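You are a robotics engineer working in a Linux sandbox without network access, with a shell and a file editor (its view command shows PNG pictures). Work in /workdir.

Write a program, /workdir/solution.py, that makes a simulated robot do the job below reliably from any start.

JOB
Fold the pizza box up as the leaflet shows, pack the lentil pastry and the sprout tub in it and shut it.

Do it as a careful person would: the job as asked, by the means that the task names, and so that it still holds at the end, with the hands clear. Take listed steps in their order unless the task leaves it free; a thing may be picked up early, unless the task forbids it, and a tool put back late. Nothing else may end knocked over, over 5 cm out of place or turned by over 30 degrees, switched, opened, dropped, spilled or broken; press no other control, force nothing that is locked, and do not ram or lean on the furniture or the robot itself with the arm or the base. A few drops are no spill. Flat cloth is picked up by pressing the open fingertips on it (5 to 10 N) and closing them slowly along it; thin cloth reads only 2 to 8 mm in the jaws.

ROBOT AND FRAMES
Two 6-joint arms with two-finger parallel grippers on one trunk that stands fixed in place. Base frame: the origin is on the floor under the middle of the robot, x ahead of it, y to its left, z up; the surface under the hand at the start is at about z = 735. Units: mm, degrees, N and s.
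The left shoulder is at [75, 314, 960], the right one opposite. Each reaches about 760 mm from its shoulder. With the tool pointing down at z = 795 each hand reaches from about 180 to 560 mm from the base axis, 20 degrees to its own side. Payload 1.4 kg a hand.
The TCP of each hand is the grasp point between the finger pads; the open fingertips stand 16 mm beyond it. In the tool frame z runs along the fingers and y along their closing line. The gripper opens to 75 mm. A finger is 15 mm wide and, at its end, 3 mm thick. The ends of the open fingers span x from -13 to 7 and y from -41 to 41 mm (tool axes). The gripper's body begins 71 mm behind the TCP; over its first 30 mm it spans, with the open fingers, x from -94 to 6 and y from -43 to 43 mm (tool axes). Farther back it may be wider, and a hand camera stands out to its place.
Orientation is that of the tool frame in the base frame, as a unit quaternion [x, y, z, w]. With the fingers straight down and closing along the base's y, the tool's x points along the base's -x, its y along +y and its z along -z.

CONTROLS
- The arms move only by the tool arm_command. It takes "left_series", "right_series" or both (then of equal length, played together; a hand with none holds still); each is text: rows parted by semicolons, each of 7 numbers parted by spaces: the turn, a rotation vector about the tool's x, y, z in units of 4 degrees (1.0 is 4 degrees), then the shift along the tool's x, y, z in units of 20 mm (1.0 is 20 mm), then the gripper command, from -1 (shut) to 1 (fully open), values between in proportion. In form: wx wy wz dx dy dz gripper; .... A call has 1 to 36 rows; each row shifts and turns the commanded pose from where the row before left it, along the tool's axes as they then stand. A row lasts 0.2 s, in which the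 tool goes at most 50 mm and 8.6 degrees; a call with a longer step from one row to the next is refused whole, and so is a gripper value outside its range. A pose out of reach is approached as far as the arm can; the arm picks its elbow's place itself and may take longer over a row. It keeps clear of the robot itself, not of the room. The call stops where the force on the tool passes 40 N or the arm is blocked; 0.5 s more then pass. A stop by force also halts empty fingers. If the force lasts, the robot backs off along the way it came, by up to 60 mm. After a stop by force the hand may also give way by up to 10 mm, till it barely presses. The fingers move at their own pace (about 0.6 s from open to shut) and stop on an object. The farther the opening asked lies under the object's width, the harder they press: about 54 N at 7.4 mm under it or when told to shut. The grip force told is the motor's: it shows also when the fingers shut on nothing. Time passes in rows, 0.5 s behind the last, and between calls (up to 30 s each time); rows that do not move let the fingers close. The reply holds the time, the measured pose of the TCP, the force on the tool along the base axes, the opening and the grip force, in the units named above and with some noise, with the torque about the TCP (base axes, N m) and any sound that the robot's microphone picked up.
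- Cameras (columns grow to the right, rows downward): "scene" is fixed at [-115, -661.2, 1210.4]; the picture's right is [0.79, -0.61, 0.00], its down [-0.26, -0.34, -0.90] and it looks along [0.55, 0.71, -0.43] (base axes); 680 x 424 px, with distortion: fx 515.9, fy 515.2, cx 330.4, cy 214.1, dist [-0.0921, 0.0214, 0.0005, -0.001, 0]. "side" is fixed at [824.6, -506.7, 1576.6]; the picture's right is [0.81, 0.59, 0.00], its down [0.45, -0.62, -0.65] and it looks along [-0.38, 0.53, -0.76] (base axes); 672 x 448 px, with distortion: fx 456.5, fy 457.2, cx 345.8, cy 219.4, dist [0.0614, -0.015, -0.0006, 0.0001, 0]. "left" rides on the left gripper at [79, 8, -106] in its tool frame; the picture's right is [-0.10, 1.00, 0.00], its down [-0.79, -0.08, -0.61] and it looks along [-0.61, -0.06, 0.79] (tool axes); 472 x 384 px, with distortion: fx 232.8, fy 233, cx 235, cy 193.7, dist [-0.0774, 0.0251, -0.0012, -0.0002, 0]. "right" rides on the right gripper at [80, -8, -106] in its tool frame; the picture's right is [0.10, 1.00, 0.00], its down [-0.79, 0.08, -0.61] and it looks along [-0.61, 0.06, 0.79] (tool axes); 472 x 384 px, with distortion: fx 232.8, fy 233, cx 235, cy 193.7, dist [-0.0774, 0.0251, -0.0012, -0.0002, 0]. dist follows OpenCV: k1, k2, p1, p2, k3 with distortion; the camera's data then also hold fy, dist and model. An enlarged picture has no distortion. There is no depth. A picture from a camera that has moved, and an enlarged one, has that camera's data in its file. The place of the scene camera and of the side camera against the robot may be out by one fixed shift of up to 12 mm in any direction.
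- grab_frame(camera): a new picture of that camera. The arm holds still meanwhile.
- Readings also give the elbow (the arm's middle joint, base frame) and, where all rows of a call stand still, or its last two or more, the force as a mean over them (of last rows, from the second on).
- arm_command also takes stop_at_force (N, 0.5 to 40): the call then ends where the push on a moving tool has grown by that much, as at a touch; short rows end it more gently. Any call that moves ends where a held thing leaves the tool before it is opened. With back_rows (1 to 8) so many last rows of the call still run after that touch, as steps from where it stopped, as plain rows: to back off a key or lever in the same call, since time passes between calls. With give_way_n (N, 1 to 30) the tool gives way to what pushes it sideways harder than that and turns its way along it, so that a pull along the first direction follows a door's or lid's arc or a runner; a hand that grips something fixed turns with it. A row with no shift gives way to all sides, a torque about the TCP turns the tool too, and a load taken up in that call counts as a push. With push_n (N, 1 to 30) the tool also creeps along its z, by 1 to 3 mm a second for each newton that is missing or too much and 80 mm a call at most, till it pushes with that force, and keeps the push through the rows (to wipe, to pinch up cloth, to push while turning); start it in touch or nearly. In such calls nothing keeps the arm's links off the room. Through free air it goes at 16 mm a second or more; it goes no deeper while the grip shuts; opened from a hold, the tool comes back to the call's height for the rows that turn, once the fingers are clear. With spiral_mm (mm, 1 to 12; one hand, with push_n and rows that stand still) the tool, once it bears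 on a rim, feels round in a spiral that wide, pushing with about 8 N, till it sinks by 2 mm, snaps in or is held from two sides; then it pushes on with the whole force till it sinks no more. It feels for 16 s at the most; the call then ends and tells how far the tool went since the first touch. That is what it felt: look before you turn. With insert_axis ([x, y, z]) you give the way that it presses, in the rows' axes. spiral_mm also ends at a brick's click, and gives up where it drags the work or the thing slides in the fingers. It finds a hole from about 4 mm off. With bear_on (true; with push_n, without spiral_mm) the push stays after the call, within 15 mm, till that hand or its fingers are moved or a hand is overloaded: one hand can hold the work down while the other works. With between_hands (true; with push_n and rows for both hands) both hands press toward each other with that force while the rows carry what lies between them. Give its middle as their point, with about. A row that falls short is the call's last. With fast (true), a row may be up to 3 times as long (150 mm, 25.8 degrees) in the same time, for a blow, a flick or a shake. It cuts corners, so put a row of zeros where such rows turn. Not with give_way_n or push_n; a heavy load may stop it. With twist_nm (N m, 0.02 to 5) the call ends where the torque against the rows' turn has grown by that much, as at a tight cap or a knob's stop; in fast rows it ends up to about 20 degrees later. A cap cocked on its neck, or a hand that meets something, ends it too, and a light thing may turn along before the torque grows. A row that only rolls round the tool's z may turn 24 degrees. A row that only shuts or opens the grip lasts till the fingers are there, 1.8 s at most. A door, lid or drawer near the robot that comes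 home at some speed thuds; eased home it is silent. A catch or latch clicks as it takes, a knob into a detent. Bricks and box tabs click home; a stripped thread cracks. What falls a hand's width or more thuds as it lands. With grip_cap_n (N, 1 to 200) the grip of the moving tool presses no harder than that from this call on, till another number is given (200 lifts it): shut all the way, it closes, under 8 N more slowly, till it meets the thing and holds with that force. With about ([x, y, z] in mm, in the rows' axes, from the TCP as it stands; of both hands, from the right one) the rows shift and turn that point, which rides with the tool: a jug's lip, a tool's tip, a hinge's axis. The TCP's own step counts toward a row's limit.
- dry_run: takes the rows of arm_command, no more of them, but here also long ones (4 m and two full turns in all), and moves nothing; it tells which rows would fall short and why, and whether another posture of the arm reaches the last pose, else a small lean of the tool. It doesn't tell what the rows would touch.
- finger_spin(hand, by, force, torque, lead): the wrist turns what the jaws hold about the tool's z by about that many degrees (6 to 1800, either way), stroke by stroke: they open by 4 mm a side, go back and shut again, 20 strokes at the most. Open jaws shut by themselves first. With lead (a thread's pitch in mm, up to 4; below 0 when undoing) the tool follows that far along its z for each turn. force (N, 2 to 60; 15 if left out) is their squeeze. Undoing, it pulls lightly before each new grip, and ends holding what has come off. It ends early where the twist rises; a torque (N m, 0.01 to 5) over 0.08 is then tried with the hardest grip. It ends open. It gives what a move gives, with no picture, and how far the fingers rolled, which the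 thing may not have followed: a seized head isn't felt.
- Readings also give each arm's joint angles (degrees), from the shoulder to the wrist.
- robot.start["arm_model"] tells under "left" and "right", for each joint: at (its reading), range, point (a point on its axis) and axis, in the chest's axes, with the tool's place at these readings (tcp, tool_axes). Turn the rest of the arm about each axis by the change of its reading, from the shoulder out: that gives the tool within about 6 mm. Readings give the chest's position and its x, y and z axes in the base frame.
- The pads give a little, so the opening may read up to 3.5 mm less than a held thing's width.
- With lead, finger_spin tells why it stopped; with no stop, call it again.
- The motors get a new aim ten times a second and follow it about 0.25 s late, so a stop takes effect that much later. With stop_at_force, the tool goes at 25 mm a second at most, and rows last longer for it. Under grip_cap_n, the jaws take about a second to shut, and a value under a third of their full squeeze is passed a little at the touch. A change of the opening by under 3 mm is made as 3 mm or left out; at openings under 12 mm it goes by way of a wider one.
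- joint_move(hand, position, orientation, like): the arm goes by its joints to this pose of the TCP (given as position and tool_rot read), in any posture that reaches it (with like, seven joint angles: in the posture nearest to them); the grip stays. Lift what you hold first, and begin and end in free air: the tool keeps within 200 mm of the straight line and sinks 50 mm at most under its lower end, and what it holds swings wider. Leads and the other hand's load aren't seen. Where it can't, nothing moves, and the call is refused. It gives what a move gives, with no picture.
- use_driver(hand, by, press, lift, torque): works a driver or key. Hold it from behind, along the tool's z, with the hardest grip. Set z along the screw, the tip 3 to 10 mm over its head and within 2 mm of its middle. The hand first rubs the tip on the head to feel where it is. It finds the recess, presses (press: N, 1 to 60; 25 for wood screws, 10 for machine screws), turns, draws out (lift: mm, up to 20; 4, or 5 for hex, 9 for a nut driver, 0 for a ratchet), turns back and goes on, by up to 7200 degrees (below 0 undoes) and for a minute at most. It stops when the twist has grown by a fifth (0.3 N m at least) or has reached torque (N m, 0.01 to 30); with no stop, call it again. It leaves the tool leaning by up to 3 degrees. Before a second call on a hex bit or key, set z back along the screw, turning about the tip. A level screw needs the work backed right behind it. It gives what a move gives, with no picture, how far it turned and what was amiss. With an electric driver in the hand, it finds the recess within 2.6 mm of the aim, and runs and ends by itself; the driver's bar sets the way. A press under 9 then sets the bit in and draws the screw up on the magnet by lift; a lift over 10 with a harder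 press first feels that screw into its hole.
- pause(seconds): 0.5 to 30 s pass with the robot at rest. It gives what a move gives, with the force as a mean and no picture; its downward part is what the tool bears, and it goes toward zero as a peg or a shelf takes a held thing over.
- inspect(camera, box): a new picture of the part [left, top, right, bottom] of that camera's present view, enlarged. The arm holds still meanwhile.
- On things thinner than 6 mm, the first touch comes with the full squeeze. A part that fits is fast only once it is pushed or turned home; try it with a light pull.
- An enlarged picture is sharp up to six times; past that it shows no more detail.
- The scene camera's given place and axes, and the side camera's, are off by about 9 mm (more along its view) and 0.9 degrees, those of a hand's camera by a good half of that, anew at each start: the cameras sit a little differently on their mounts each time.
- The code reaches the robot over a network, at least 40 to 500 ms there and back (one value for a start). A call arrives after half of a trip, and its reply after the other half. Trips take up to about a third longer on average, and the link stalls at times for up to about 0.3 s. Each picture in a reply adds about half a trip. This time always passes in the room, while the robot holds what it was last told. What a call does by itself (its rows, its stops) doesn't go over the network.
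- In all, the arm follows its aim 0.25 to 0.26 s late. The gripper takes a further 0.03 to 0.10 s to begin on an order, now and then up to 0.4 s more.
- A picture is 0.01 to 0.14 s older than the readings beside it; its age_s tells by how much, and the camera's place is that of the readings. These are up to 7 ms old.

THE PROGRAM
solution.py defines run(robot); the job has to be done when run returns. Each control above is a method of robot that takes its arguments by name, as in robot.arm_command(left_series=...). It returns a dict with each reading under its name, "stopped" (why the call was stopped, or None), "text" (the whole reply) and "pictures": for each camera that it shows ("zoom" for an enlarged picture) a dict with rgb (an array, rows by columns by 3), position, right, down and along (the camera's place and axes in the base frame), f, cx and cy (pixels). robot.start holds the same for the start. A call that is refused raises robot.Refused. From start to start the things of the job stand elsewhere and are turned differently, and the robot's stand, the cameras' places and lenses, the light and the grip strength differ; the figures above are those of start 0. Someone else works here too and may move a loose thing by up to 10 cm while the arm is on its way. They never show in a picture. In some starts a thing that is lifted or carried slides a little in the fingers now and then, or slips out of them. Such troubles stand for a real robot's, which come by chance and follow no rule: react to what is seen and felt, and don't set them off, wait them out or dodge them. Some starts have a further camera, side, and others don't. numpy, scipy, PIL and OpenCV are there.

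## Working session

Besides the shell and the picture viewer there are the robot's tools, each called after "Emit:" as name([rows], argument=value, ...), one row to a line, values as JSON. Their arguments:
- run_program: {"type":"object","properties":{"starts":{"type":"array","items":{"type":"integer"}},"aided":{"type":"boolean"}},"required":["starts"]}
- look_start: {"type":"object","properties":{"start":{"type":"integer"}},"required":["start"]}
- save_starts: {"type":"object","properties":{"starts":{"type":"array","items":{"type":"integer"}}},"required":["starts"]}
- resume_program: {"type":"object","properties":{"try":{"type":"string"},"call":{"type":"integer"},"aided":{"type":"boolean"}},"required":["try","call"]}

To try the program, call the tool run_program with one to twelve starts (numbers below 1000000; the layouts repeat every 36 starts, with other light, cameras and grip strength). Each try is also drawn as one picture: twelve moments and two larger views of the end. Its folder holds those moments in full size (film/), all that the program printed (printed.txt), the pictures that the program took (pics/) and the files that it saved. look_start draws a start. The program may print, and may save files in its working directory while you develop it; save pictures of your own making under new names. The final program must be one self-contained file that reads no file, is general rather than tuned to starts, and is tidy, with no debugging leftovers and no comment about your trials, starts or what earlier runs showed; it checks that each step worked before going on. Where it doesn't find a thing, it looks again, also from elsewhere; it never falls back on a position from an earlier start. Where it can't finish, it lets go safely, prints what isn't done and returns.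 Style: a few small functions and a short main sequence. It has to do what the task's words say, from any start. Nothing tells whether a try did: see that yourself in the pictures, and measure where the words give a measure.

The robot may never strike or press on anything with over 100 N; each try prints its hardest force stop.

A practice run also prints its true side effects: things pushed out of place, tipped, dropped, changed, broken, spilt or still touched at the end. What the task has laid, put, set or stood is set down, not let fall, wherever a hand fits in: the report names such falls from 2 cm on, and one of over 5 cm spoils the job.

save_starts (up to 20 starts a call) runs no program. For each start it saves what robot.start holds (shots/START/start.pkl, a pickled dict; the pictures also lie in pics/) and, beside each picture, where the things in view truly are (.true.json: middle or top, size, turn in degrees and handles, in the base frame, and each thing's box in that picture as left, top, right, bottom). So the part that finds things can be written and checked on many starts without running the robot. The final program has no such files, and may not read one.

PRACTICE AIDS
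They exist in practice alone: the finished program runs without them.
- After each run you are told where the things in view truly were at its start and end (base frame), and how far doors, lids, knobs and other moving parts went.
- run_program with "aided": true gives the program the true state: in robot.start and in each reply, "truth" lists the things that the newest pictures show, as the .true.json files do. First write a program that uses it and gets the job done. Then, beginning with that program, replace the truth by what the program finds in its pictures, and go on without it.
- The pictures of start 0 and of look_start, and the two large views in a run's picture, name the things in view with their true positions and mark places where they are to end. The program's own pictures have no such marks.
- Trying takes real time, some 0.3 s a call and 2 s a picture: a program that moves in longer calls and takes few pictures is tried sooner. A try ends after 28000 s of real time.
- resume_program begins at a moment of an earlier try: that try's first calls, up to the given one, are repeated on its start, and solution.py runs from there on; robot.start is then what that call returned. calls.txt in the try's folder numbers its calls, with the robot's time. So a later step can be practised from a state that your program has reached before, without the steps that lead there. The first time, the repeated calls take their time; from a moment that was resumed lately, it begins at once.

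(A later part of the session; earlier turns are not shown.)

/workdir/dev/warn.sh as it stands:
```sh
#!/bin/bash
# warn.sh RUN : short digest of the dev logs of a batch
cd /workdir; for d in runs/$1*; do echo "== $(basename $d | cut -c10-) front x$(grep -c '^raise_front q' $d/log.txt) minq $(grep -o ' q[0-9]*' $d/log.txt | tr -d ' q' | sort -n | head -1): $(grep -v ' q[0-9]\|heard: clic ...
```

Emit:
run_program(starts=[1752,2006,2043,2080,2117,2154,2193,2230,2267,1937])

```text
start 1752: the program ran to its end; ended at 1415 s after 770 calls; force stops 0; side effects: none; picture: runs/085_start1752/film.png
truly, at the start (base frame, mm): pizza box middle [463.0, -129.0, 736.0], turned 162.0 degrees; lentil pastry middle [360.0, 138.0, 749.0], turned -117.0 degrees; pizza box inside top [462.0, -130.0, 738.0], turned 162.0 degrees; sprout tub middle [531.0, 177.0, 752.0], turned -98.0 degrees; pizza box lid flap middle [359.0, -444.0, 736.0], turned to 0.0 degrees (shut 90.0, open 0.0); pizza box lid middle [392.0, -344.0, 736.0], turned to 0.0 degrees (shut 90.0, open 0.0); pizza box right lid wing middle [296.0, -315.0, 736.0], turned to 0.0 degrees (shut 90.0, open 0.0); pizza box left lid wing middle [487.0, -378.0, 736.0], turned to 0.0 degrees (shut 90.0, open 0.0); pizza box back wall middle [427.0, -239.0, 736.0], turned to -0.0 degrees (shut 90.0, open 0.0); pizza box right back ear middle [322.0, -204.0, 736.0], turned to 0.0 degrees (shut 90.0, open 0.0); pizza box left back ear middle [532.0, -273.0, 736.0], turned to 0.0 degrees (shut 90.0, open 0.0)
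truly, at the end (base frame, mm): pizza box middle [380.0, -52.0, 736.0], turned -180.0 degrees; lentil pastry middle [343.0, -53.0, 752.0], turned 88.0 degrees; pizza box inside top [380.0, -54.0, 738.0], turned -180.0 degrees; sprout tub middle [417.0, -40.0, 755.0], turned -127.0 degrees; pizza box wall top middle [380.0, 36.0, 785.0], turned to 87.3 degrees (shut 90.0, open 0.0); pizza box front wall middle [380.0, 39.0, 761.0], turned to 89.4 degrees (shut 90.0, open 0.0); pizza box back wall middle [380.0, -145.0, 761.0], turned to 87.4 degrees (shut 90.0, open 0.0); pizza box inner wall middle [380.0, 32.0, 761.0], turned to 91.8 degrees (shut 90.0, open 0.0); pizza box right front ear middle [322.0, 36.0, 761.0], turned to 89.6 degrees (shut 90.0, open 0.0); pizza box right back ear middle [320.0, -141.0, 761.0], turned to 89.5 degrees (shut 90.0, open 0.0); pizza box lid flap middle [380.0, 28.0, 762.0], turned to 86.3 degrees (shut 90.0, open 0.0); pizza box left front ear middle [437.0, 36.0, 761.0], turned to 89.6 degrees (shut 90.0, open 0.0); pizza box left back ear middle [439.0, -141.0, 761.0], turned to 89.4 degrees (shut 90.0, open 0.0); pizza box lid middle [380.0, -60.0, 783.0], turned to 93.4 degrees (shut 90.0, open 0.0); pizza box right lid wing middle [298.0, -57.0, 764.0], turned to 90.4 degrees (shut 90.0, open 0.0); pizza box right side middle [293.0, -52.0, 761.0], turned to 89.3 degrees (shut 90.0, open 0.0)
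truly, parts that move: pizza box lid flap turns from 90 (shut) to 0 (open) degrees: 0 at the start, -18.2 to 114 on the way, 86.3 at the end; pizza box lid turns from 90 (shut) to 0 (open) degrees: 0 at the start, -1.3 to 93.4 on the way, 93.4 at the end; pizza box right lid wing turns from 90 (shut) to 0 (open) degrees: 0 at the start, 0 to 158.1 on the way, 90.4 at the end; pizza box left lid wing turns from 90 (shut) to 0 (open) degrees: 0 at the start, -0.1 to 158.1 on the way, 90.3 at the end; pizza box back wall turns from 90 (shut) to 0 (open) degrees: -0 at the start, -1.6 to 90.5 on the way, 87.4 at the end; pizza box right back ear turns from 90 (shut) to 0 (open) degrees: 0 at the start, -27.1 to 160.7 on the way, 89.5 at the end; pizza box left back ear turns from 90 (shut) to 0 (open) degrees: 0 at the start, -47.6 to 160.6 on the way, 89.4 at the end; pizza box right side turns from 90 (shut) to 0 (open) degrees: 0 at the start, 0 to 145.9 on the way, 89.3 at the end

start 2006: the program ran to its end; ended at 1352 s after 873 calls; force stops 0; side effects: none; picture: runs/085_start2006/film.png
truly, at the start (base frame, mm): pizza box middle [457.0, -186.0, 736.0], turned -174.0 degrees; lentil pastry middle [350.0, 91.0, 749.0], turned -101.0 degrees; pizza box inside top [457.0, -187.0, 738.0], turned -174.0 degrees; sprout tub middle [520.0, 124.0, 752.0], turned -91.0 degrees; pizza box right side middle [347.0, -197.0, 736.0], turned to 0.0 degrees (shut 90.0, open 0.0); pizza box right front ear middle [335.0, -80.0, 736.0], turned to -0.0 degrees (shut 90.0, open 0.0); pizza box inner wall middle [439.0, -16.0, 736.0], turned to 0.0 degrees (shut 90.0, open 0.0); pizza box wall top middle [442.0, -43.0, 736.0], turned to -0.0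 degrees (shut 90.0, open 0.0); pizza box right back ear middle [359.0, -312.0, 736.0], turned to 0.0 degrees (shut 90.0, open 0.0); pizza box front wall middle [445.0, -70.0, 736.0], turned to -0.0 degrees (shut 90.0, open 0.0); pizza box back wall middle [469.0, -301.0, 736.0], turned to -0.0 degrees (shut 90.0, open 0.0); pizza box left front ear middle [554.0, -57.0, 736.0], turned to -0.0 degrees (shut 90.0, open 0.0); pizza box right lid wing middle [381.0, -424.0, 736.0], turned to 0.0 degrees (shut 90.0, open 0.0); pizza box left side middle [567.0, -174.0, 736.0], turned to 0.0 degrees (shut 90.0, open 0.0); pizza box lid middle [481.0, -411.0, 736.0], turned to 0.0 degrees (shut 90.0, open 0.0); pizza box left back ear middle [579.0, -289.0, 736.0], turned to 0.0 degrees (shut 90.0, open 0.0)
truly, at the end (base frame, mm): pizza box middle [385.0, -58.0, 736.0], turned -180.0 degrees; lentil pastry middle [348.0, -59.0, 752.0], turned -90.0 degrees; pizza box inside top [385.0, -59.0, 738.0], turned -180.0 degrees; sprout tub middle [422.0, -43.0, 755.0], turned -120.0 degrees; pizza box wall top middle [385.0, 31.0, 785.0], turned to 86.4 degrees (shut 90.0, open 0.0); pizza box lid flap middle [385.0, 23.0, 778.0], turned to 90.7 degrees (shut 90.0, open 0.0); pizza box back wall middle [385.0, -150.0, 761.0], turned to 87.9 degrees (shut 90.0, open 0.0); pizza box front wall middle [385.0, 34.0, 761.0], turned to 89.4 degrees (shut 90.0, open 0.0); pizza box right back ear middle [325.0, -144.0, 761.0], turned to 94.1 degrees (shut 90.0, open 0.0); pizza box inner wall middle [385.0, 27.0, 761.0], turned to 92.7 degrees (shut 90.0, open 0.0); pizza box right front ear middle [327.0, 31.0, 761.0], turned to 89.6 degrees (shut 90.0, open 0.0); pizza box left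 front ear middle [442.0, 31.0, 761.0], turned to 89.6 degrees (shut 90.0, open 0.0); pizza box left back ear middle [445.0, -146.0, 761.0], turned to 90.2 degrees (shut 90.0, open 0.0); pizza box lid middle [385.0, -65.0, 791.0], turned to 87.9 degrees (shut 90.0, open 0.0); pizza box right lid wing middle [284.0, -62.0, 794.0], turned to -10.1 degrees (shut 90.0, open 0.0); pizza box right side middle [298.0, -58.0, 761.0], turned to 88.9 degrees (shut 90.0, open 0.0)
truly, parts that move: pizza box right side turns from 90 (shut) to 0 (open) degrees: 0 at the start, 0 to 141.1 on the way, 88.9 at the end; pizza box right front ear turns from 90 (shut) to 0 (open) degrees: -0 at the start, -13.7 to 137 on the way, 89.6 at the end; pizza box inner wall turns from 90 (shut) to 0 (open) degrees: 0 at the start, 0 to 108.4 on the way, 92.7 at the end; pizza box wall top turns from 90 (shut) to 0 (open) degrees: -0 at the start, -0.3 to 98.2 on the way, 86.4 at the end; pizza box right back ear turns from 90 (shut) to 0 (open) degrees: 0 at the start, -13.6 to 160.3 on the way, 94.1 at the end; pizza box front wall turns from 90 (shut) to 0 (open) degrees: -0 at the start, -3.7 to 90.8 on the way, 89.4 at the end; pizza box back wall turns from 90 (shut) to 0 (open) degrees: -0 at the start, -2.1 to 90.5 on the way, 87.9 at the end; pizza box left front ear turns from 90 (shut) to 0 (open) degrees: -0 at the start, -55.5 to 138.6 on the way, 89.6 at the end

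start 2043: the program ran to its end; ended at 1300 s after 652 calls; force stops 0; side effects: none; picture: runs/085_start2043/film.png
truly, at the start (base frame, mm): pizza box middle [489.0, -31.0, 736.0], turned -178.0 degrees; lentil pastry middle [365.0, 288.0, 749.0], turned -81.0 degrees; pizza box inside top [489.0, -33.0, 738.0], turned -178.0 degrees; sprout tub middle [501.0, 264.0, 752.0], turned -80.0 degrees; pizza box lid flap middle [499.0, -364.0, 736.0], turned to 0.0 degrees (shut 90.0, open 0.0); pizza box right lid wing middle [395.0, -264.0, 736.0], turned to 0.0 degrees (shut 90.0, open 0.0); pizza box lid middle [496.0, -258.0, 736.0], turned to 0.0 degrees (shut 90.0, open 0.0); pizza box right front ear middle [374.0, 82.0, 736.0], turned to -0.0 degrees (shut 90.0, open 0.0); pizza box inner wall middle [483.0, 139.0, 736.0], turned to 0.0 degrees (shut 90.0, open 0.0); pizza box wall top middle [484.0, 112.0, 736.0], turned to -0.0 degrees (shut 90.0, open 0.0); pizza box left lid wing middle [596.0, -258.0, 736.0], turned to 0.0 degrees (shut 90.0, open 0.0); pizza box right back ear middle [382.0, -150.0, 736.0], turned to 0.0 degrees (shut 90.0, open 0.0); pizza box front wall middle [485.0, 84.0, 736.0], turned to -0.0 degrees (shut 90.0, open 0.0); pizza box back wall middle [492.0, -147.0, 736.0], turned to -0.0 degrees (shut 90.0, open 0.0); pizza box right side middle [378.0, -35.0, 736.0], turned to 0.0 degrees (shut 90.0, open 0.0); pizza box left front ear middle [595.0, 89.0, 736.0], turned to -0.0 degrees (shut 90.0, open 0.0)
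truly, at the end (base frame, mm): pizza box middle [386.0, -54.0, 736.0], turned 180.0 degrees; lentil pastry middle [350.0, -58.0, 752.0], turned -90.0 degrees; pizza box inside top [386.0, -56.0, 738.0], turned 180.0 degrees; sprout tub middle [421.0, -39.0, 755.0], turned -122.0 degrees; pizza box wall top middle [386.0, 34.0, 785.0], turned to 85.5 degrees (shut 90.0, open 0.0); pizza box front wall middle [386.0, 38.0, 761.0], turned to 89.4 degrees (shut 90.0, open 0.0); pizza box inner wall middle [386.0, 30.0, 761.0], turned to 93.6 degrees (shut 90.0, open 0.0); pizza box right front ear middle [329.0, 35.0, 761.0], turned to 89.6 degrees (shut 90.0, open 0.0); pizza box lid flap middle [386.0, 26.0, 762.0], turned to 86.8 degrees (shut 90.0, open 0.0); pizza box back wall middle [385.0, -147.0, 761.0], turned to 88.0 degrees (shut 90.0, open 0.0); pizza box right back ear middle [325.0, -142.0, 761.0], turned to 90.2 degrees (shut 90.0, open 0.0); pizza box left front ear middle [444.0, 34.0, 761.0], turned to 89.6 degrees (shut 90.0, open 0.0); pizza box left back ear middle [445.0, -143.0, 761.0], turned to 90.3 degrees (shut 90.0, open 0.0); pizza box lid middle [386.0, -61.0, 783.0], turned to 93.0 degrees (shut 90.0, open 0.0); pizza box right lid wing middle [304.0, -58.0, 764.0], turned to 90.5 degrees (shut 90.0, open 0.0); pizza box right side middle [299.0, -54.0, 761.0], turned to 89.4 degrees (shut 90.0, open 0.0)
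truly, parts that move: pizza box lid flap turns from 90 (shut) to 0 (open) degrees: 0 at the start, -18 to 116.6 on the way, 86.8 at the end; pizza box right lid wing turns from 90 (shut) to 0 (open) degrees: 0 at the start, 0 to 159 on the way, 90.5 at the end; pizza box lid turns from 90 (shut) to 0 (open) degrees: 0 at the start, -2.5 to 93 on the way, 93 at the end; pizza box right front ear turns from 90 (shut) to 0 (open) degrees: -0 at the start, -18.6 to 137.4 on the way, 89.6 at the end; pizza box inner wall turns from 90 (shut) to 0 (open) degrees: 0 at the start, 0 to 110.5 on the way, 93.6 at the end; pizza box wall top turns from 90 (shut) to 0 (open) degrees: -0 at the start, -0.2 to 98 on the way, 85.5 at the end; pizza box left lid wing turns from 90 (shut) to 0 (open) degrees: 0 at the start, 0 to 156.8 on the way, 90.7 at the end; pizza box right back ear turns from 90 (shut) to 0 (open) degrees: 0 at the start, -18.6 to 160.7 on the way, 90.2 at the end

start 2080: the program ran to its end; ended at 1218 s after 711 calls; force stops 0; side effects: none; picture: runs/085_start2080/film.png
truly, at the start (base frame, mm): pizza box middle [421.0, -84.0, 736.0], turned -173.0 degrees; lentil pastry middle [318.0, 221.0, 749.0], turned -79.0 degrees; pizza box inside top [421.0, -86.0, 738.0], turned -173.0 degrees; sprout tub middle [486.0, 199.0, 752.0], turned -120.0 degrees; pizza box inner wall middle [401.0, 85.0, 736.0], turned to 0.0 degrees (shut 90.0, open 0.0); pizza box right lid wing middle [347.0, -324.0, 736.0], turned to 0.0 degrees (shut 90.0, open 0.0); pizza box wall top middle [404.0, 58.0, 736.0], turned to -0.0 degrees (shut 90.0, open 0.0); pizza box front wall middle [407.0, 31.0, 736.0], turned to -0.0 degrees (shut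 90.0, open 0.0); pizza box lid flap middle [459.0, -414.0, 736.0], turned to 0.0 degrees (shut 90.0, open 0.0); pizza box right front ear middle [297.0, 19.0, 736.0], turned to -0.0 degrees (shut 90.0, open 0.0); pizza box lid middle [447.0, -309.0, 736.0], turned to 0.0 degrees (shut 90.0, open 0.0); pizza box left front ear middle [517.0, 45.0, 736.0], turned to -0.0 degrees (shut 90.0, open 0.0); pizza box right back ear middle [324.0, -212.0, 736.0], turned to 0.0 degrees (shut 90.0, open 0.0); pizza box back wall middle [434.0, -199.0, 736.0], turned to -0.0 degrees (shut 90.0, open 0.0); pizza box left lid wing middle [547.0, -301.0, 736.0], turned to 0.0 degrees (shut 90.0, open 0.0); pizza box right side middle [311.0, -97.0, 736.0], turned to 0.0 degrees (shut 90.0, open 0.0)
truly, at the end (base frame, mm): pizza box middle [383.0, -40.0, 736.0], turned -179.0 degrees; lentil pastry middle [346.0, -44.0, 752.0], turned -90.0 degrees; pizza box inside top [383.0, -41.0, 738.0], turned -179.0 degrees; sprout tub middle [419.0, -26.0, 755.0], turned -150.0 degrees; pizza box wall top middle [382.0, 49.0, 785.0], turned to 86.9 degrees (shut 90.0, open 0.0); pizza box front wall middle [382.0, 52.0, 761.0], turned to 89.4 degrees (shut 90.0, open 0.0); pizza box inner wall middle [382.0, 45.0, 761.0], turned to 92.2 degrees (shut 90.0, open 0.0); pizza box right front ear middle [324.0, 48.0, 761.0], turned to 89.6 degrees (shut 90.0, open 0.0); pizza box lid flap middle [382.0, 41.0, 762.0], turned to 86.1 degrees (shut 90.0, open 0.0); pizza box left front ear middle [439.0, 49.0, 761.0], turned to 89.6 degrees (shut 90.0, open 0.0); pizza box back wall middle [384.0, -132.0, 761.0], turned to 87.4 degrees (shut 90.0, open 0.0); pizza box right back ear middle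 [324.0, -129.0, 761.0], turned to 89.5 degrees (shut 90.0, open 0.0); pizza box left back ear middle [443.0, -127.0, 761.0], turned to 89.4 degrees (shut 90.0, open 0.0); pizza box lid middle [383.0, -47.0, 783.0], turned to 93.6 degrees (shut 90.0, open 0.0); pizza box right lid wing middle [301.0, -45.0, 764.0], turned to 90.6 degrees (shut 90.0, open 0.0); pizza box right side middle [296.0, -41.0, 761.0], turned to 89.4 degrees (shut 90.0, open 0.0)
truly, parts that move: pizza box inner wall turns from 90 (shut) to 0 (open) degrees: 0 at the start, 0 to 110.2 on the way, 92.2 at the end; pizza box right lid wing turns from 90 (shut) to 0 (open) degrees: 0 at the start, 0 to 158.1 on the way, 90.6 at the end; pizza box wall top turns from 90 (shut) to 0 (open) degrees: -0 at the start, -0.3 to 98.5 on the way, 86.9 at the end; pizza box front wall turns from 90 (shut) to 0 (open) degrees: -0 at the start, -0.4 to 90.8 on the way, 89.4 at the end; pizza box lid flap turns from 90 (shut) to 0 (open) degrees: 0 at the start, -18 to 116 on the way, 86.1 at the end; pizza box right front ear turns from 90 (shut) to 0 (open) degrees: -0 at the start, -34.7 to 137.6 on the way, 89.6 at the end; pizza box lid turns from 90 (shut) to 0 (open) degrees: 0 at the start, -3.6 to 93.6 on the way, 93.6 at the end; pizza box left front ear turns from 90 (shut) to 0 (open) degrees: -0 at the start, -40.7 to 137.4 on the way, 89.6 at the end

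start 2117: the program ran to its end; ended at 1275 s after 800 calls; force stops 0; side effects: lentil pie broken; picture: runs/085_start2117/film.png
truly, at the start (base frame, mm): pizza box middle [430.0, -190.0, 736.0], turned -178.0 degrees; lentil pastry middle [318.0, 91.0, 749.0], turned -117.0 degrees; pizza box inside top [430.0, -192.0, 738.0], turned -178.0 degrees; sprout tub middle [461.0, 95.0, 752.0], turned -81.0 degrees; pizza box right lid wing middle [337.0, -423.0, 736.0], turned to 0.0 degrees (shut 90.0, open 0.0); pizza box right back ear middle [323.0, -309.0, 736.0], turned to 0.0 degrees (shut 90.0, open 0.0); pizza box lid flap middle [442.0, -522.0, 736.0], turned to 0.0 degrees (shut 90.0, open 0.0); pizza box lid middle [438.0, -416.0, 736.0], turned to 0.0 degrees (shut 90.0, open 0.0); pizza box back wall middle [434.0, -306.0, 736.0], turned to -0.0 degrees (shut 90.0, open 0.0); pizza box right side middle [319.0, -194.0, 736.0], turned to 0.0 degrees (shut 90.0, open 0.0); pizza box left lid wing middle [539.0, -415.0, 736.0], turned to 0.0 degrees (shut 90.0, open 0.0)
truly, at the end (base frame, mm): pizza box middle [447.0, -316.0, 736.0], turned -160.0 degrees; lentil pastry middle [365.0, -179.0, 749.0], turned -78.0 degrees; pizza box inside top [448.0, -317.0, 738.0], turned -160.0 degrees; sprout tub middle [462.0, 212.0, 752.0], turned -67.0 degrees; pizza box wall top middle [417.0, -233.0, 785.0], turned to 86.5 degrees (shut 90.0, open 0.0); pizza box front wall middle [415.0, -230.0, 761.0], turned to 89.4 degrees (shut 90.0, open 0.0); pizza box inner wall middle [418.0, -236.0, 761.0], turned to 92.7 degrees (shut 90.0, open 0.0); pizza box left front ear middle [470.0, -213.0, 761.0], turned to 89.6 degrees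 (shut 90.0, open 0.0); pizza box right front ear middle [363.0, -253.0, 761.0], turned to 89.6 degrees (shut 90.0, open 0.0); pizza box right lid wing middle [439.0, -529.0, 828.0], turned to 91.1 degrees (shut 90.0, open 0.0); pizza box right back ear middle [422.0, -420.0, 761.0], turned to 89.5 degrees (shut 90.0, open 0.0); pizza box right side middle [366.0, -346.0, 761.0], turned to 89.1 degrees (shut 90.0, open 0.0); pizza box lid middle [519.0, -507.0, 810.0], turned to -1.3 degrees (shut 90.0, open 0.0); pizza box lid flap middle [543.0, -573.0, 877.0], turned to 62.4 degrees (shut 90.0, open 0.0); pizza box back wall middle [486.0, -420.0, 750.0], turned to 34.1 degrees (shut 90.0, open 0.0); pizza box left lid wing middle [593.0, -472.0, 828.0], turned to 90.5 degrees (shut 90.0, open 0.0)
truly, parts that move: pizza box right lid wing turns from 90 (shut) to 0 (open) degrees: 0 at the start, 0 to 159.9 on the way, 91.1 at the end; pizza box right back ear turns from 90 (shut) to 0 (open) degrees: 0 at the start, -27.9 to 160.3 on the way, 89.5 at the end; pizza box lid flap turns from 90 (shut) to 0 (open) degrees: 0 at the start, -18 to 116.4 on the way, 62.4 at the end; pizza box lid turns from 90 (shut) to 0 (open) degrees: 0 at the start, -2.5 to 14.4 on the way, -1.3 at the end; pizza box back wall turns from 90 (shut) to 0 (open) degrees: -0 at the start, -1.7 to 89.8 on the way, 34.1 at the end; pizza box right side turns from 90 (shut) to 0 (open) degrees: 0 at the start, 0 to 146.5 on the way, 89.1 at the end; pizza box left lid wing turns from 90 (shut) to 0 (open) degrees: 0 at the start, 0 to 156.8 on the way, 90.5 at the end; pizza box left back ear turns from 90 (shut) to 0 (open) degrees: 0 at the start, -43.3 to 159.9 on the way, 89.7 at the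 end

start 2154: the program ran to its end; ended at 1367 s after 690 calls; force stops 1, the hardest at 40 N; side effects: none; picture: runs/085_start2154/film.png
truly, at the start (base frame, mm): pizza box middle [457.0, -28.0, 736.0], turned 178.0 degrees; lentil pastry middle [409.0, 275.0, 749.0], turned -108.0 degrees; pizza box inside top [456.0, -30.0, 738.0], turned 178.0 degrees; sprout tub middle [533.0, 253.0, 752.0], turned -76.0 degrees; pizza box lid flap middle [443.0, -360.0, 736.0], turned to 0.0 degrees (shut 90.0, open 0.0); pizza box right lid wing middle [346.0, -253.0, 736.0], turned to 0.0 degrees (shut 90.0, open 0.0); pizza box lid middle [447.0, -254.0, 736.0], turned to 0.0 degrees (shut 90.0, open 0.0); pizza box right back ear middle [341.0, -138.0, 736.0], turned to 0.0 degrees (shut 90.0, open 0.0); pizza box left lid wing middle [548.0, -261.0, 736.0], turned to 0.0 degrees (shut 90.0, open 0.0); pizza box back wall middle [452.0, -144.0, 736.0], turned to -0.0 degrees (shut 90.0, open 0.0); pizza box left back ear middle [562.0, -147.0, 736.0], turned to 0.0 degrees (shut 90.0, open 0.0)
truly, at the end (base frame, mm): pizza box middle [389.0, -42.0, 736.0], turned -180.0 degrees; lentil pastry middle [353.0, -41.0, 752.0], turned 90.0 degrees; pizza box inside top [389.0, -44.0, 738.0], turned -180.0 degrees; sprout tub middle [426.0, -26.0, 755.0], turned -114.0 degrees; pizza box wall top middle [389.0, 47.0, 785.0], turned to 86.8 degrees (shut 90.0, open 0.0); pizza box front wall middle [389.0, 50.0, 761.0], turned to 89.4 degrees (shut 90.0, open 0.0); pizza box inner wall middle [389.0, 43.0, 761.0], turned to 92.4 degrees (shut 90.0, open 0.0); pizza box right front ear middle [332.0, 46.0, 761.0], turned to 89.6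 degrees (shut 90.0, open 0.0); pizza box lid flap middle [389.0, 38.0, 762.0], turned to 86.4 degrees (shut 90.0, open 0.0); pizza box left front ear middle [447.0, 47.0, 761.0], turned to 89.6 degrees (shut 90.0, open 0.0); pizza box back wall middle [390.0, -134.0, 761.0], turned to 87.5 degrees (shut 90.0, open 0.0); pizza box right back ear middle [330.0, -130.0, 761.0], turned to 89.6 degrees (shut 90.0, open 0.0); pizza box left back ear middle [449.0, -130.0, 761.0], turned to 89.5 degrees (shut 90.0, open 0.0); pizza box lid middle [389.0, -49.0, 783.0], turned to 93.3 degrees (shut 90.0, open 0.0); pizza box right lid wing middle [307.0, -46.0, 764.0], turned to 89.7 degrees (shut 90.0, open 0.0); pizza box right side middle [303.0, -42.0, 761.0], turned to 89.3 degrees (shut 90.0, open 0.0)
truly, parts that move: pizza box lid flap turns from 90 (shut) to 0 (open) degrees: 0 at the start, -17.2 to 114.8 on the way, 86.4 at the end; pizza box right lid wing turns from 90 (shut) to 0 (open) degrees: 0 at the start, 0 to 157.7 on the way, 89.7 at the end; pizza box lid turns from 90 (shut) to 0 (open) degrees: 0 at the start, -1.1 to 93.3 on the way, 93.3 at the end; pizza box right back ear turns from 90 (shut) to 0 (open) degrees: 0 at the start, -27.9 to 160.3 on the way, 89.6 at the end; pizza box left lid wing turns from 90 (shut) to 0 (open) degrees: 0 at the start, -0.1 to 158.1 on the way, 90.2 at the end; pizza box back wall turns from 90 (shut) to 0 (open) degrees: -0 at the start, -3.5 to 90.5 on the way, 87.5 at the end; pizza box left back ear turns from 90 (shut) to 0 (open) degrees: 0 at the start, -56.9 to 159.7 on the way, 89.5 at the end; pizza box right side turns from 90 (shut) to 0 (open) degrees: 0 at the start, 0 to 146.6 on the way, 89.3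 at the end

start 2193: the program ran to its end; ended at 1225 s after 755 calls; force stops 0; side effects: none; picture: runs/085_start2193/film.png
truly, at the start (base frame, mm): pizza box middle [432.0, -132.0, 736.0], turned 177.0 degrees; lentil pastry middle [343.0, 158.0, 749.0], turned -74.0 degrees; pizza box inside top [432.0, -134.0, 738.0], turned 177.0 degrees; sprout tub middle [462.0, 161.0, 752.0], turned -115.0 degrees; pizza box right side middle [322.0, -126.0, 736.0], turned to 0.0 degrees (shut 90.0, open 0.0); pizza box right back ear middle [316.0, -241.0, 736.0], turned to 0.0 degrees (shut 90.0, open 0.0); pizza box back wall middle [426.0, -248.0, 736.0], turned to -0.0 degrees (shut 90.0, open 0.0); pizza box right front ear middle [328.0, -9.0, 736.0], turned to -0.0 degrees (shut 90.0, open 0.0); pizza box front wall middle [438.0, -16.0, 736.0], turned to -0.0 degrees (shut 90.0, open 0.0); pizza box left side middle [543.0, -138.0, 736.0], turned to 0.0 degrees (shut 90.0, open 0.0); pizza box wall top middle [440.0, 11.0, 736.0], turned to -0.0 degrees (shut 90.0, open 0.0); pizza box left back ear middle [537.0, -253.0, 736.0], turned to 0.0 degrees (shut 90.0, open 0.0); pizza box inner wall middle [441.0, 38.0, 736.0], turned to 0.0 degrees (shut 90.0, open 0.0); pizza box right lid wing middle [320.0, -356.0, 736.0], turned to 0.0 degrees (shut 90.0, open 0.0); pizza box lid middle [421.0, -358.0, 736.0], turned to 0.0 degrees (shut 90.0, open 0.0); pizza box left front ear middle [549.0, -20.0, 736.0], turned to -0.0 degrees (shut 90.0, open 0.0)
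truly, at the end (base frame, mm): pizza box middle [382.0, -53.0, 736.0], turned -180.0 degrees; lentil pastry middle [345.0, -59.0, 752.0], turned -90.0 degrees; pizza box inside top [382.0, -54.0, 738.0], turned -180.0 degrees; sprout tub middle [416.0, -37.0, 755.0], turned -141.0 degrees; pizza box wall top middle [382.0, 36.0, 785.0], turned to 85.9 degrees (shut 90.0, open 0.0); pizza box front wall middle [382.0, 39.0, 761.0], turned to 89.4 degrees (shut 90.0, open 0.0); pizza box inner wall middle [382.0, 32.0, 761.0], turned to 93.2 degrees (shut 90.0, open 0.0); pizza box right front ear middle [324.0, 36.0, 761.0], turned to 89.6 degrees (shut 90.0, open 0.0); pizza box lid flap middle [382.0, 28.0, 763.0], turned to 86.6 degrees (shut 90.0, open 0.0); pizza box back wall middle [382.0, -145.0, 761.0], turned to 87.4 degrees (shut 90.0, open 0.0); pizza box right back ear middle [322.0, -141.0, 761.0], turned to 89.5 degrees (shut 90.0, open 0.0); pizza box left front ear middle [439.0, 36.0, 761.0], turned to 89.6 degrees (shut 90.0, open 0.0); pizza box left back ear middle [441.0, -141.0, 761.0], turned to 89.4 degrees (shut 90.0, open 0.0); pizza box lid middle [382.0, -60.0, 784.0], turned to 93.1 degrees (shut 90.0, open 0.0); pizza box right lid wing middle [300.0, -57.0, 765.0], turned to 90.5 degrees (shut 90.0, open 0.0); pizza box right side middle [295.0, -53.0, 761.0], turned to 89.3 degrees (shut 90.0, open 0.0)
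truly, parts that move: pizza box right side turns from 90 (shut) to 0 (open) degrees: 0 at the start, 0 to 147.5 on the way, 89.3 at the end; pizza box right back ear turns from 90 (shut) to 0 (open) degrees: 0 at the start, -30.9 to 160.9 on the way, 89.5 at the end; pizza box back wall turns from 90 (shut) to 0 (open) degrees: -0 at the start, -3 to 90.5 on the way, 87.4 at the end; pizza box right front ear turns from 90 (shut) to 0 (open) degrees: -0 at the start, -31 to 137.9 on the way, 89.6 at the end; pizza box front wall turns from 90 (shut) to 0 (open) degrees: -0 at the start, -1.6 to 90.8 on the way, 89.4 at the end; pizza box left side turns from 90 (shut) to 0 (open) degrees: 0 at the start, 0 to 151.4 on the way, 89.5 at the end; pizza box wall top turns from 90 (shut) to 0 (open) degrees: -0 at the start, -0 to 98.3 on the way, 85.9 at the end; pizza box left back ear turns from 90 (shut) to 0 (open) degrees: 0 at the start, -47.3 to 160.4 on the way, 89.4 at the end

start 2230: the program ran to its end; ended at 1343 s after 795 calls; force stops 0; side effects: none; picture: runs/085_start2230/film.png
truly, at the start (base frame, mm): pizza box middle [410.0, -45.0, 736.0], turned -172.0 degrees; lentil pastry middle [351.0, 260.0, 749.0], turned -81.0 degrees; pizza box inside top [410.0, -47.0, 738.0], turned -172.0 degrees; sprout tub middle [453.0, 252.0, 752.0], turned -117.0 degrees; pizza box right side middle [300.0, -61.0, 736.0], turned to 0.0 degrees (shut 90.0, open 0.0); pizza box inner wall middle [385.0, 123.0, 736.0], turned to 0.0 degrees (shut 90.0, open 0.0); pizza box right back ear middle [317.0, -175.0, 736.0], turned to 0.0 degrees (shut 90.0, open 0.0); pizza box wall top middle [389.0, 96.0, 736.0], turned to -0.0 degrees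 (shut 90.0, open 0.0); pizza box back wall middle [426.0, -160.0, 736.0], turned to -0.0 degrees (shut 90.0, open 0.0); pizza box front wall middle [393.0, 69.0, 736.0], turned to -0.0 degrees (shut 90.0, open 0.0); pizza box right front ear middle [283.0, 55.0, 736.0], turned to -0.0 degrees (shut 90.0, open 0.0); pizza box left front ear middle [502.0, 87.0, 736.0], turned to -0.0 degrees (shut 90.0, open 0.0); pizza box left side middle [519.0, -29.0, 736.0], turned to 0.0 degrees (shut 90.0, open 0.0); pizza box right lid wing middle [343.0, -287.0, 736.0], turned to 0.0 degrees (shut 90.0, open 0.0); pizza box left back ear middle [536.0, -143.0, 736.0], turned to 0.0 degrees (shut 90.0, open 0.0); pizza box lid middle [442.0, -269.0, 736.0], turned to 0.0 degrees (shut 90.0, open 0.0)
truly, at the end (base frame, mm): pizza box middle [389.0, -54.0, 736.0], turned -179.0 degrees; lentil pastry middle [354.0, -61.0, 752.0], turned -89.0 degrees; pizza box inside top [389.0, -56.0, 738.0], turned -179.0 degrees; sprout tub middle [427.0, -42.0, 755.0], turned -151.0 degrees; pizza box wall top middle [388.0, 34.0, 785.0], turned to 88.0 degrees (shut 90.0, open 0.0); pizza box front wall middle [388.0, 38.0, 761.0], turned to 89.4 degrees (shut 90.0, open 0.0); pizza box back wall middle [390.0, -147.0, 761.0], turned to 87.4 degrees (shut 90.0, open 0.0); pizza box inner wall middle [388.0, 31.0, 761.0], turned to 91.1 degrees (shut 90.0, open 0.0); pizza box right back ear middle [330.0, -143.0, 761.0], turned to 89.5 degrees (shut 90.0, open 0.0); pizza box right front ear middle [330.0, 34.0, 761.0], turned to 89.6 degrees (shut 90.0, open 0.0); pizza box lid flap middle [388.0, 26.0, 762.0], turned to 86.0 degrees (shut 90.0, open 0.0); pizza box left front ear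 middle [445.0, 35.0, 761.0], turned to 89.6 degrees (shut 90.0, open 0.0); pizza box left back ear middle [450.0, -142.0, 761.0], turned to 89.5 degrees (shut 90.0, open 0.0); pizza box lid middle [389.0, -61.0, 783.0], turned to 93.6 degrees (shut 90.0, open 0.0); pizza box right lid wing middle [307.0, -59.0, 764.0], turned to 90.3 degrees (shut 90.0, open 0.0); pizza box right side middle [302.0, -55.0, 761.0], turned to 89.4 degrees (shut 90.0, open 0.0)
truly, parts that move: pizza box right side turns from 90 (shut) to 0 (open) degrees: 0 at the start, 0 to 146.5 on the way, 89.4 at the end; pizza box inner wall turns from 90 (shut) to 0 (open) degrees: 0 at the start, 0 to 109.9 on the way, 91.1 at the end; pizza box right back ear turns from 90 (shut) to 0 (open) degrees: 0 at the start, -23.5 to 160 on the way, 89.5 at the end; pizza box wall top turns from 90 (shut) to 0 (open) degrees: -0 at the start, -0 to 98.4 on the way, 88 at the end; pizza box back wall turns from 90 (shut) to 0 (open) degrees: -0 at the start, -2.1 to 90.5 on the way, 87.4 at the end; pizza box front wall turns from 90 (shut) to 0 (open) degrees: -0 at the start, -3.2 to 90.7 on the way, 89.4 at the end; pizza box right front ear turns from 90 (shut) to 0 (open) degrees: -0 at the start, -23.2 to 138.1 on the way, 89.6 at the end; pizza box left front ear turns from 90 (shut) to 0 (open) degrees: -0 at the start, -49 to 137.8 on the way, 89.6 at the end

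start 2267: the program ran to its end; ended at 1337 s after 777 calls; force stops 0; side effects: none; picture: runs/085_start2267/film.png
truly, at the start (base frame, mm): pizza box middle [425.0, -177.0, 736.0], turned -173.0 degrees; lentil pastry middle [335.0, 87.0, 749.0], turned -112.0 degrees; pizza box inside top [426.0, -179.0, 738.0], turned -173.0 degrees; sprout tub middle [467.0, 125.0, 752.0], turned -104.0 degrees; pizza box inner wall middle [405.0, -8.0, 736.0], turned to 0.0 degrees (shut 90.0, open 0.0); pizza box right side middle [315.0, -191.0, 736.0], turned to 0.0 degrees (shut 90.0, open 0.0); pizza box right back ear middle [330.0, -305.0, 736.0], turned to 0.0 degrees (shut 90.0, open 0.0); pizza box wall top middle [408.0, -35.0, 736.0], turned to -0.0 degrees (shut 90.0, open 0.0); pizza box right front ear middle [301.0, -74.0, 736.0], turned to -0.0 degrees (shut 90.0, open 0.0); pizza box front wall middle [411.0, -62.0, 736.0], turned to -0.0 degrees (shut 90.0, open 0.0); pizza box back wall middle [439.0, -292.0, 736.0], turned to -0.0 degrees (shut 90.0, open 0.0); pizza box right lid wing middle [353.0, -417.0, 736.0], turned to 0.0 degrees (shut 90.0, open 0.0); pizza box left front ear middle [521.0, -47.0, 736.0], turned to -0.0 degrees (shut 90.0, open 0.0); pizza box lid middle [453.0, -402.0, 736.0], turned to 0.0 degrees (shut 90.0, open 0.0); pizza box left side middle [535.0, -164.0, 736.0], turned to 0.0 degrees (shut 90.0, open 0.0); pizza box left back ear middle [549.0, -278.0, 736.0], turned to 0.0 degrees (shut 90.0, open 0.0)
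truly, at the end (base frame, mm): pizza box middle [380.0, -47.0, 736.0], turned -179.0 degrees; lentil pastry middle [344.0, -54.0, 752.0], turned -89.0 degrees; pizza box inside top [380.0, -48.0, 738.0], turned -179.0 degrees; sprout tub middle [419.0, -34.0, 755.0], turned -125.0 degrees; pizza box wall top middle [379.0, 42.0, 785.0], turned to 87.2 degrees (shut 90.0, open 0.0); pizza box front wall middle [379.0, 45.0, 761.0], turned to 89.4 degrees (shut 90.0, open 0.0); pizza box inner wall middle [379.0, 38.0, 761.0], turned to 91.9 degrees (shut 90.0, open 0.0); pizza box right front ear middle [322.0, 41.0, 761.0], turned to 89.6 degrees (shut 90.0, open 0.0); pizza box lid flap middle [379.0, 34.0, 762.0], turned to 86.0 degrees (shut 90.0, open 0.0); pizza box back wall middle [381.0, -139.0, 761.0], turned to 87.4 degrees (shut 90.0, open 0.0); pizza box right back ear middle [322.0, -136.0, 761.0], turned to 89.5 degrees (shut 90.0, open 0.0); pizza box left front ear middle [437.0, 43.0, 761.0], turned to 89.6 degrees (shut 90.0, open 0.0); pizza box left back ear middle [441.0, -134.0, 761.0], turned to 89.5 degrees (shut 90.0, open 0.0); pizza box lid middle [380.0, -54.0, 783.0], turned to 93.6 degrees (shut 90.0, open 0.0); pizza box right lid wing middle [298.0, -52.0, 764.0], turned to 90.0 degrees (shut 90.0, open 0.0); pizza box right side middle [293.0, -48.0, 761.0], turned to 89.4 degrees (shut 90.0, open 0.0)
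truly, parts that move: pizza box inner wall turns from 90 (shut) to 0 (open) degrees: 0 at the start, 0 to 108.8 on the way, 91.9 at the end; pizza box right side turns from 90 (shut) to 0 (open) degrees: 0 at the start, 0 to 145.2 on the way, 89.4 at the end; pizza box right back ear turns from 90 (shut) to 0 (open) degrees: 0 at the start, -25.1 to 160.5 on the way, 89.5 at the end; pizza box wall top turns from 90 (shut) to 0 (open) degrees: -0 at the start, -0.3 to 98.3 on the way, 87.2 at the end; pizza box right front ear turns from 90 (shut) to 0 (open) degrees: -0 at the start, -25.1 to 136.9 on the way, 89.6 at the end; pizza box front wall turns from 90 (shut) to 0 (open) degrees: -0 at the start, -0.1 to 90.6 on the way, 89.4 at the end; pizza box back wall turns from 90 (shut) to 0 (open) degrees: -0 at the start, -2.5 to 90.5 on the way, 87.4 at the end; pizza box right lid wing turns from 90 (shut) to 0 (open) degrees: 0 at the start, 0 to 158.7 on the way, 90 at the end

start 1937: the program ran to its end; ended at 1145 s after 733 calls; force stops 0; side effects: none; picture: runs/085_start1937/film.png
truly, at the start (base frame, mm): pizza box middle [430.0, -190.0, 736.0], turned -178.0 degrees; lentil pastry middle [318.0, 91.0, 749.0], turned -117.0 degrees; pizza box inside top [430.0, -192.0, 738.0], turned -178.0 degrees; sprout tub middle [461.0, 95.0, 752.0], turned -81.0 degrees; pizza box right side middle [319.0, -194.0, 736.0], turned to 0.0 degrees (shut 90.0, open 0.0); pizza box right back ear middle [323.0, -309.0, 736.0], turned to 0.0 degrees (shut 90.0, open 0.0); pizza box back wall middle [434.0, -306.0, 736.0], turned to -0.0 degrees (shut 90.0, open 0.0); pizza box right front ear middle [315.0, -77.0, 736.0], turned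 to -0.0 degrees (shut 90.0, open 0.0); pizza box front wall middle [425.0, -74.0, 736.0], turned to -0.0 degrees (shut 90.0, open 0.0); pizza box wall top middle [424.0, -47.0, 736.0], turned to -0.0 degrees (shut 90.0, open 0.0); pizza box right lid wing middle [337.0, -423.0, 736.0], turned to 0.0 degrees (shut 90.0, open 0.0); pizza box left side middle [540.0, -186.0, 736.0], turned to 0.0 degrees (shut 90.0, open 0.0); pizza box inner wall middle [423.0, -20.0, 736.0], turned to 0.0 degrees (shut 90.0, open 0.0); pizza box lid middle [438.0, -416.0, 736.0], turned to 0.0 degrees (shut 90.0, open 0.0); pizza box left back ear middle [544.0, -301.0, 736.0], turned to 0.0 degrees (shut 90.0, open 0.0); pizza box left front ear middle [536.0, -68.0, 736.0], turned to -0.0 degrees (shut 90.0, open 0.0)
truly, at the end (base frame, mm): pizza box middle [384.0, -51.0, 736.0], turned 179.0 degrees; lentil pastry middle [347.0, -58.0, 752.0], turned -91.0 degrees; pizza box inside top [384.0, -53.0, 738.0], turned 179.0 degrees; sprout tub middle [421.0, -39.0, 755.0], turned -101.0 degrees; pizza box wall top middle [385.0, 38.0, 785.0], turned to 86.6 degrees (shut 90.0, open 0.0); pizza box front wall middle [385.0, 41.0, 761.0], turned to 89.4 degrees (shut 90.0, open 0.0); pizza box inner wall middle [385.0, 34.0, 761.0], turned to 92.5 degrees (shut 90.0, open 0.0); pizza box right front ear middle [328.0, 38.0, 761.0], turned to 89.6 degrees (shut 90.0, open 0.0); pizza box lid flap middle [385.0, 29.0, 762.0], turned to 86.2 degrees (shut 90.0, open 0.0); pizza box back wall middle [383.0, -144.0, 761.0], turned to 87.4 degrees (shut 90.0, open 0.0); pizza box right back ear middle [323.0, -138.0, 761.0], turned to 89.5 degrees (shut 90.0, open 0.0); pizza box left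 front ear middle [443.0, 37.0, 761.0], turned to 89.6 degrees (shut 90.0, open 0.0); pizza box left back ear middle [442.0, -140.0, 761.0], turned to 89.4 degrees (shut 90.0, open 0.0); pizza box lid middle [384.0, -58.0, 783.0], turned to 93.4 degrees (shut 90.0, open 0.0); pizza box right lid wing middle [302.0, -54.0, 764.0], turned to 90.9 degrees (shut 90.0, open 0.0); pizza box right side middle [297.0, -50.0, 761.0], turned to 89.4 degrees (shut 90.0, open 0.0)
truly, parts that move: pizza box right side turns from 90 (shut) to 0 (open) degrees: 0 at the start, 0 to 144.3 on the way, 89.4 at the end; pizza box right back ear turns from 90 (shut) to 0 (open) degrees: 0 at the start, -22.5 to 160.7 on the way, 89.5 at the end; pizza box back wall turns from 90 (shut) to 0 (open) degrees: -0 at the start, -0.8 to 90.5 on the way, 87.4 at the end; pizza box right front ear turns from 90 (shut) to 0 (open) degrees: -0 at the start, -22.5 to 137.6 on the way, 89.6 at the end; pizza box front wall turns from 90 (shut) to 0 (open) degrees: -0 at the start, -0.5 to 90.8 on the way, 89.4 at the end; pizza box wall top turns from 90 (shut) to 0 (open) degrees: -0 at the start, -0.3 to 98.4 on the way, 86.6 at the end; pizza box right lid wing turns from 90 (shut) to 0 (open) degrees: 0 at the start, 0 to 159.6 on the way, 90.9 at the end; pizza box left side turns from 90 (shut) to 0 (open) degrees: 0 at the start, 0 to 151.3 on the way, 89.4 at the end
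```

```bash
cd /workdir; dev/warn.sh 085
```

```text
== 1752 front x1 minq 70: cal 95|edge 254.0|  # 43 stopped in row 3 (left hand): the force on the tool changed by as mu|cal 91|  # 702 stopped in row 8 (left hand): the force on the tool changed by as m|
== 1937 front x1 minq 75: cal 88|edge 230.0|  # 64 stopped in row 11 (left hand): the force on the tool changed by as m|cal 86|
== 2006 front x1 minq 58: cal 89|edge 252.0|  # 46 stopped in row 3 (left hand): the force on the tool changed by as mu|cal 69|      3 fold_wing: the right hand missed the card|  # 692 stopped in row 3 (left hand): the force on the tool changed by as m|
== 2043 front x1 minq 60: cal 94|edge 248.0|cal 78|  # 437 right hand OOR|  # 582 stopped in row 13 (left hand): the force on the tool changed by as |
== 2080 front x1 minq 78: cal 91|edge 244.0|cal 90|
== 2117 front x1 minq 74: cal 93|edge 140.0|  # 68 stopped in row 2 (left hand): the force on the tool changed by as mu|cal 90|  # 672 left hand OOR|  # 673 left hand OOR|  # 674 left hand OOR|  # 675 left hand OOR|move_food: the left hand did not get where it has to go|  # 685 left hand OOR|  # 686 left hand OOR|  # 687 left hand OOR|  # 688 left hand OOR|move_food: the left hand did not get where it has to go|
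== 2154 front x1 minq 58: cal 74|edge 246.0|  # 57 stopped in row 2 (right hand): F 40 N|drag: the left or the right hand met too much resistance|cal 72|  # 621 stopped in row 5 (left hand): the force on the tool changed by as m|
== 2193 front x1 minq 72: cal 92|edge 140.0|  # 61 stopped in row 13 (left hand): the force on the tool changed by as m|cal 92|  # 215 stopped in row 19 (right hand): the held thing left the tool|raise_wall: the near wall slipped off the finger|  # 216 right hand OOR|
== 2230 front x1 minq 74: cal 93|edge 242.0|cal 92|  # 250 stopped in row 19 (right hand): the held thing left the tool|raise_wall: the near wall slipped off the finger|  # 251 stopped in row 1 (right hand): the held thing left the tool|
== 2267 front x1 minq 69: cal 85|edge 140.0|  # 45 stopped in row 2 (left hand): the force on the tool changed by as mu|cal 85|  # 705 stopped in row 13 (left hand): the force on the tool changed by as |
```

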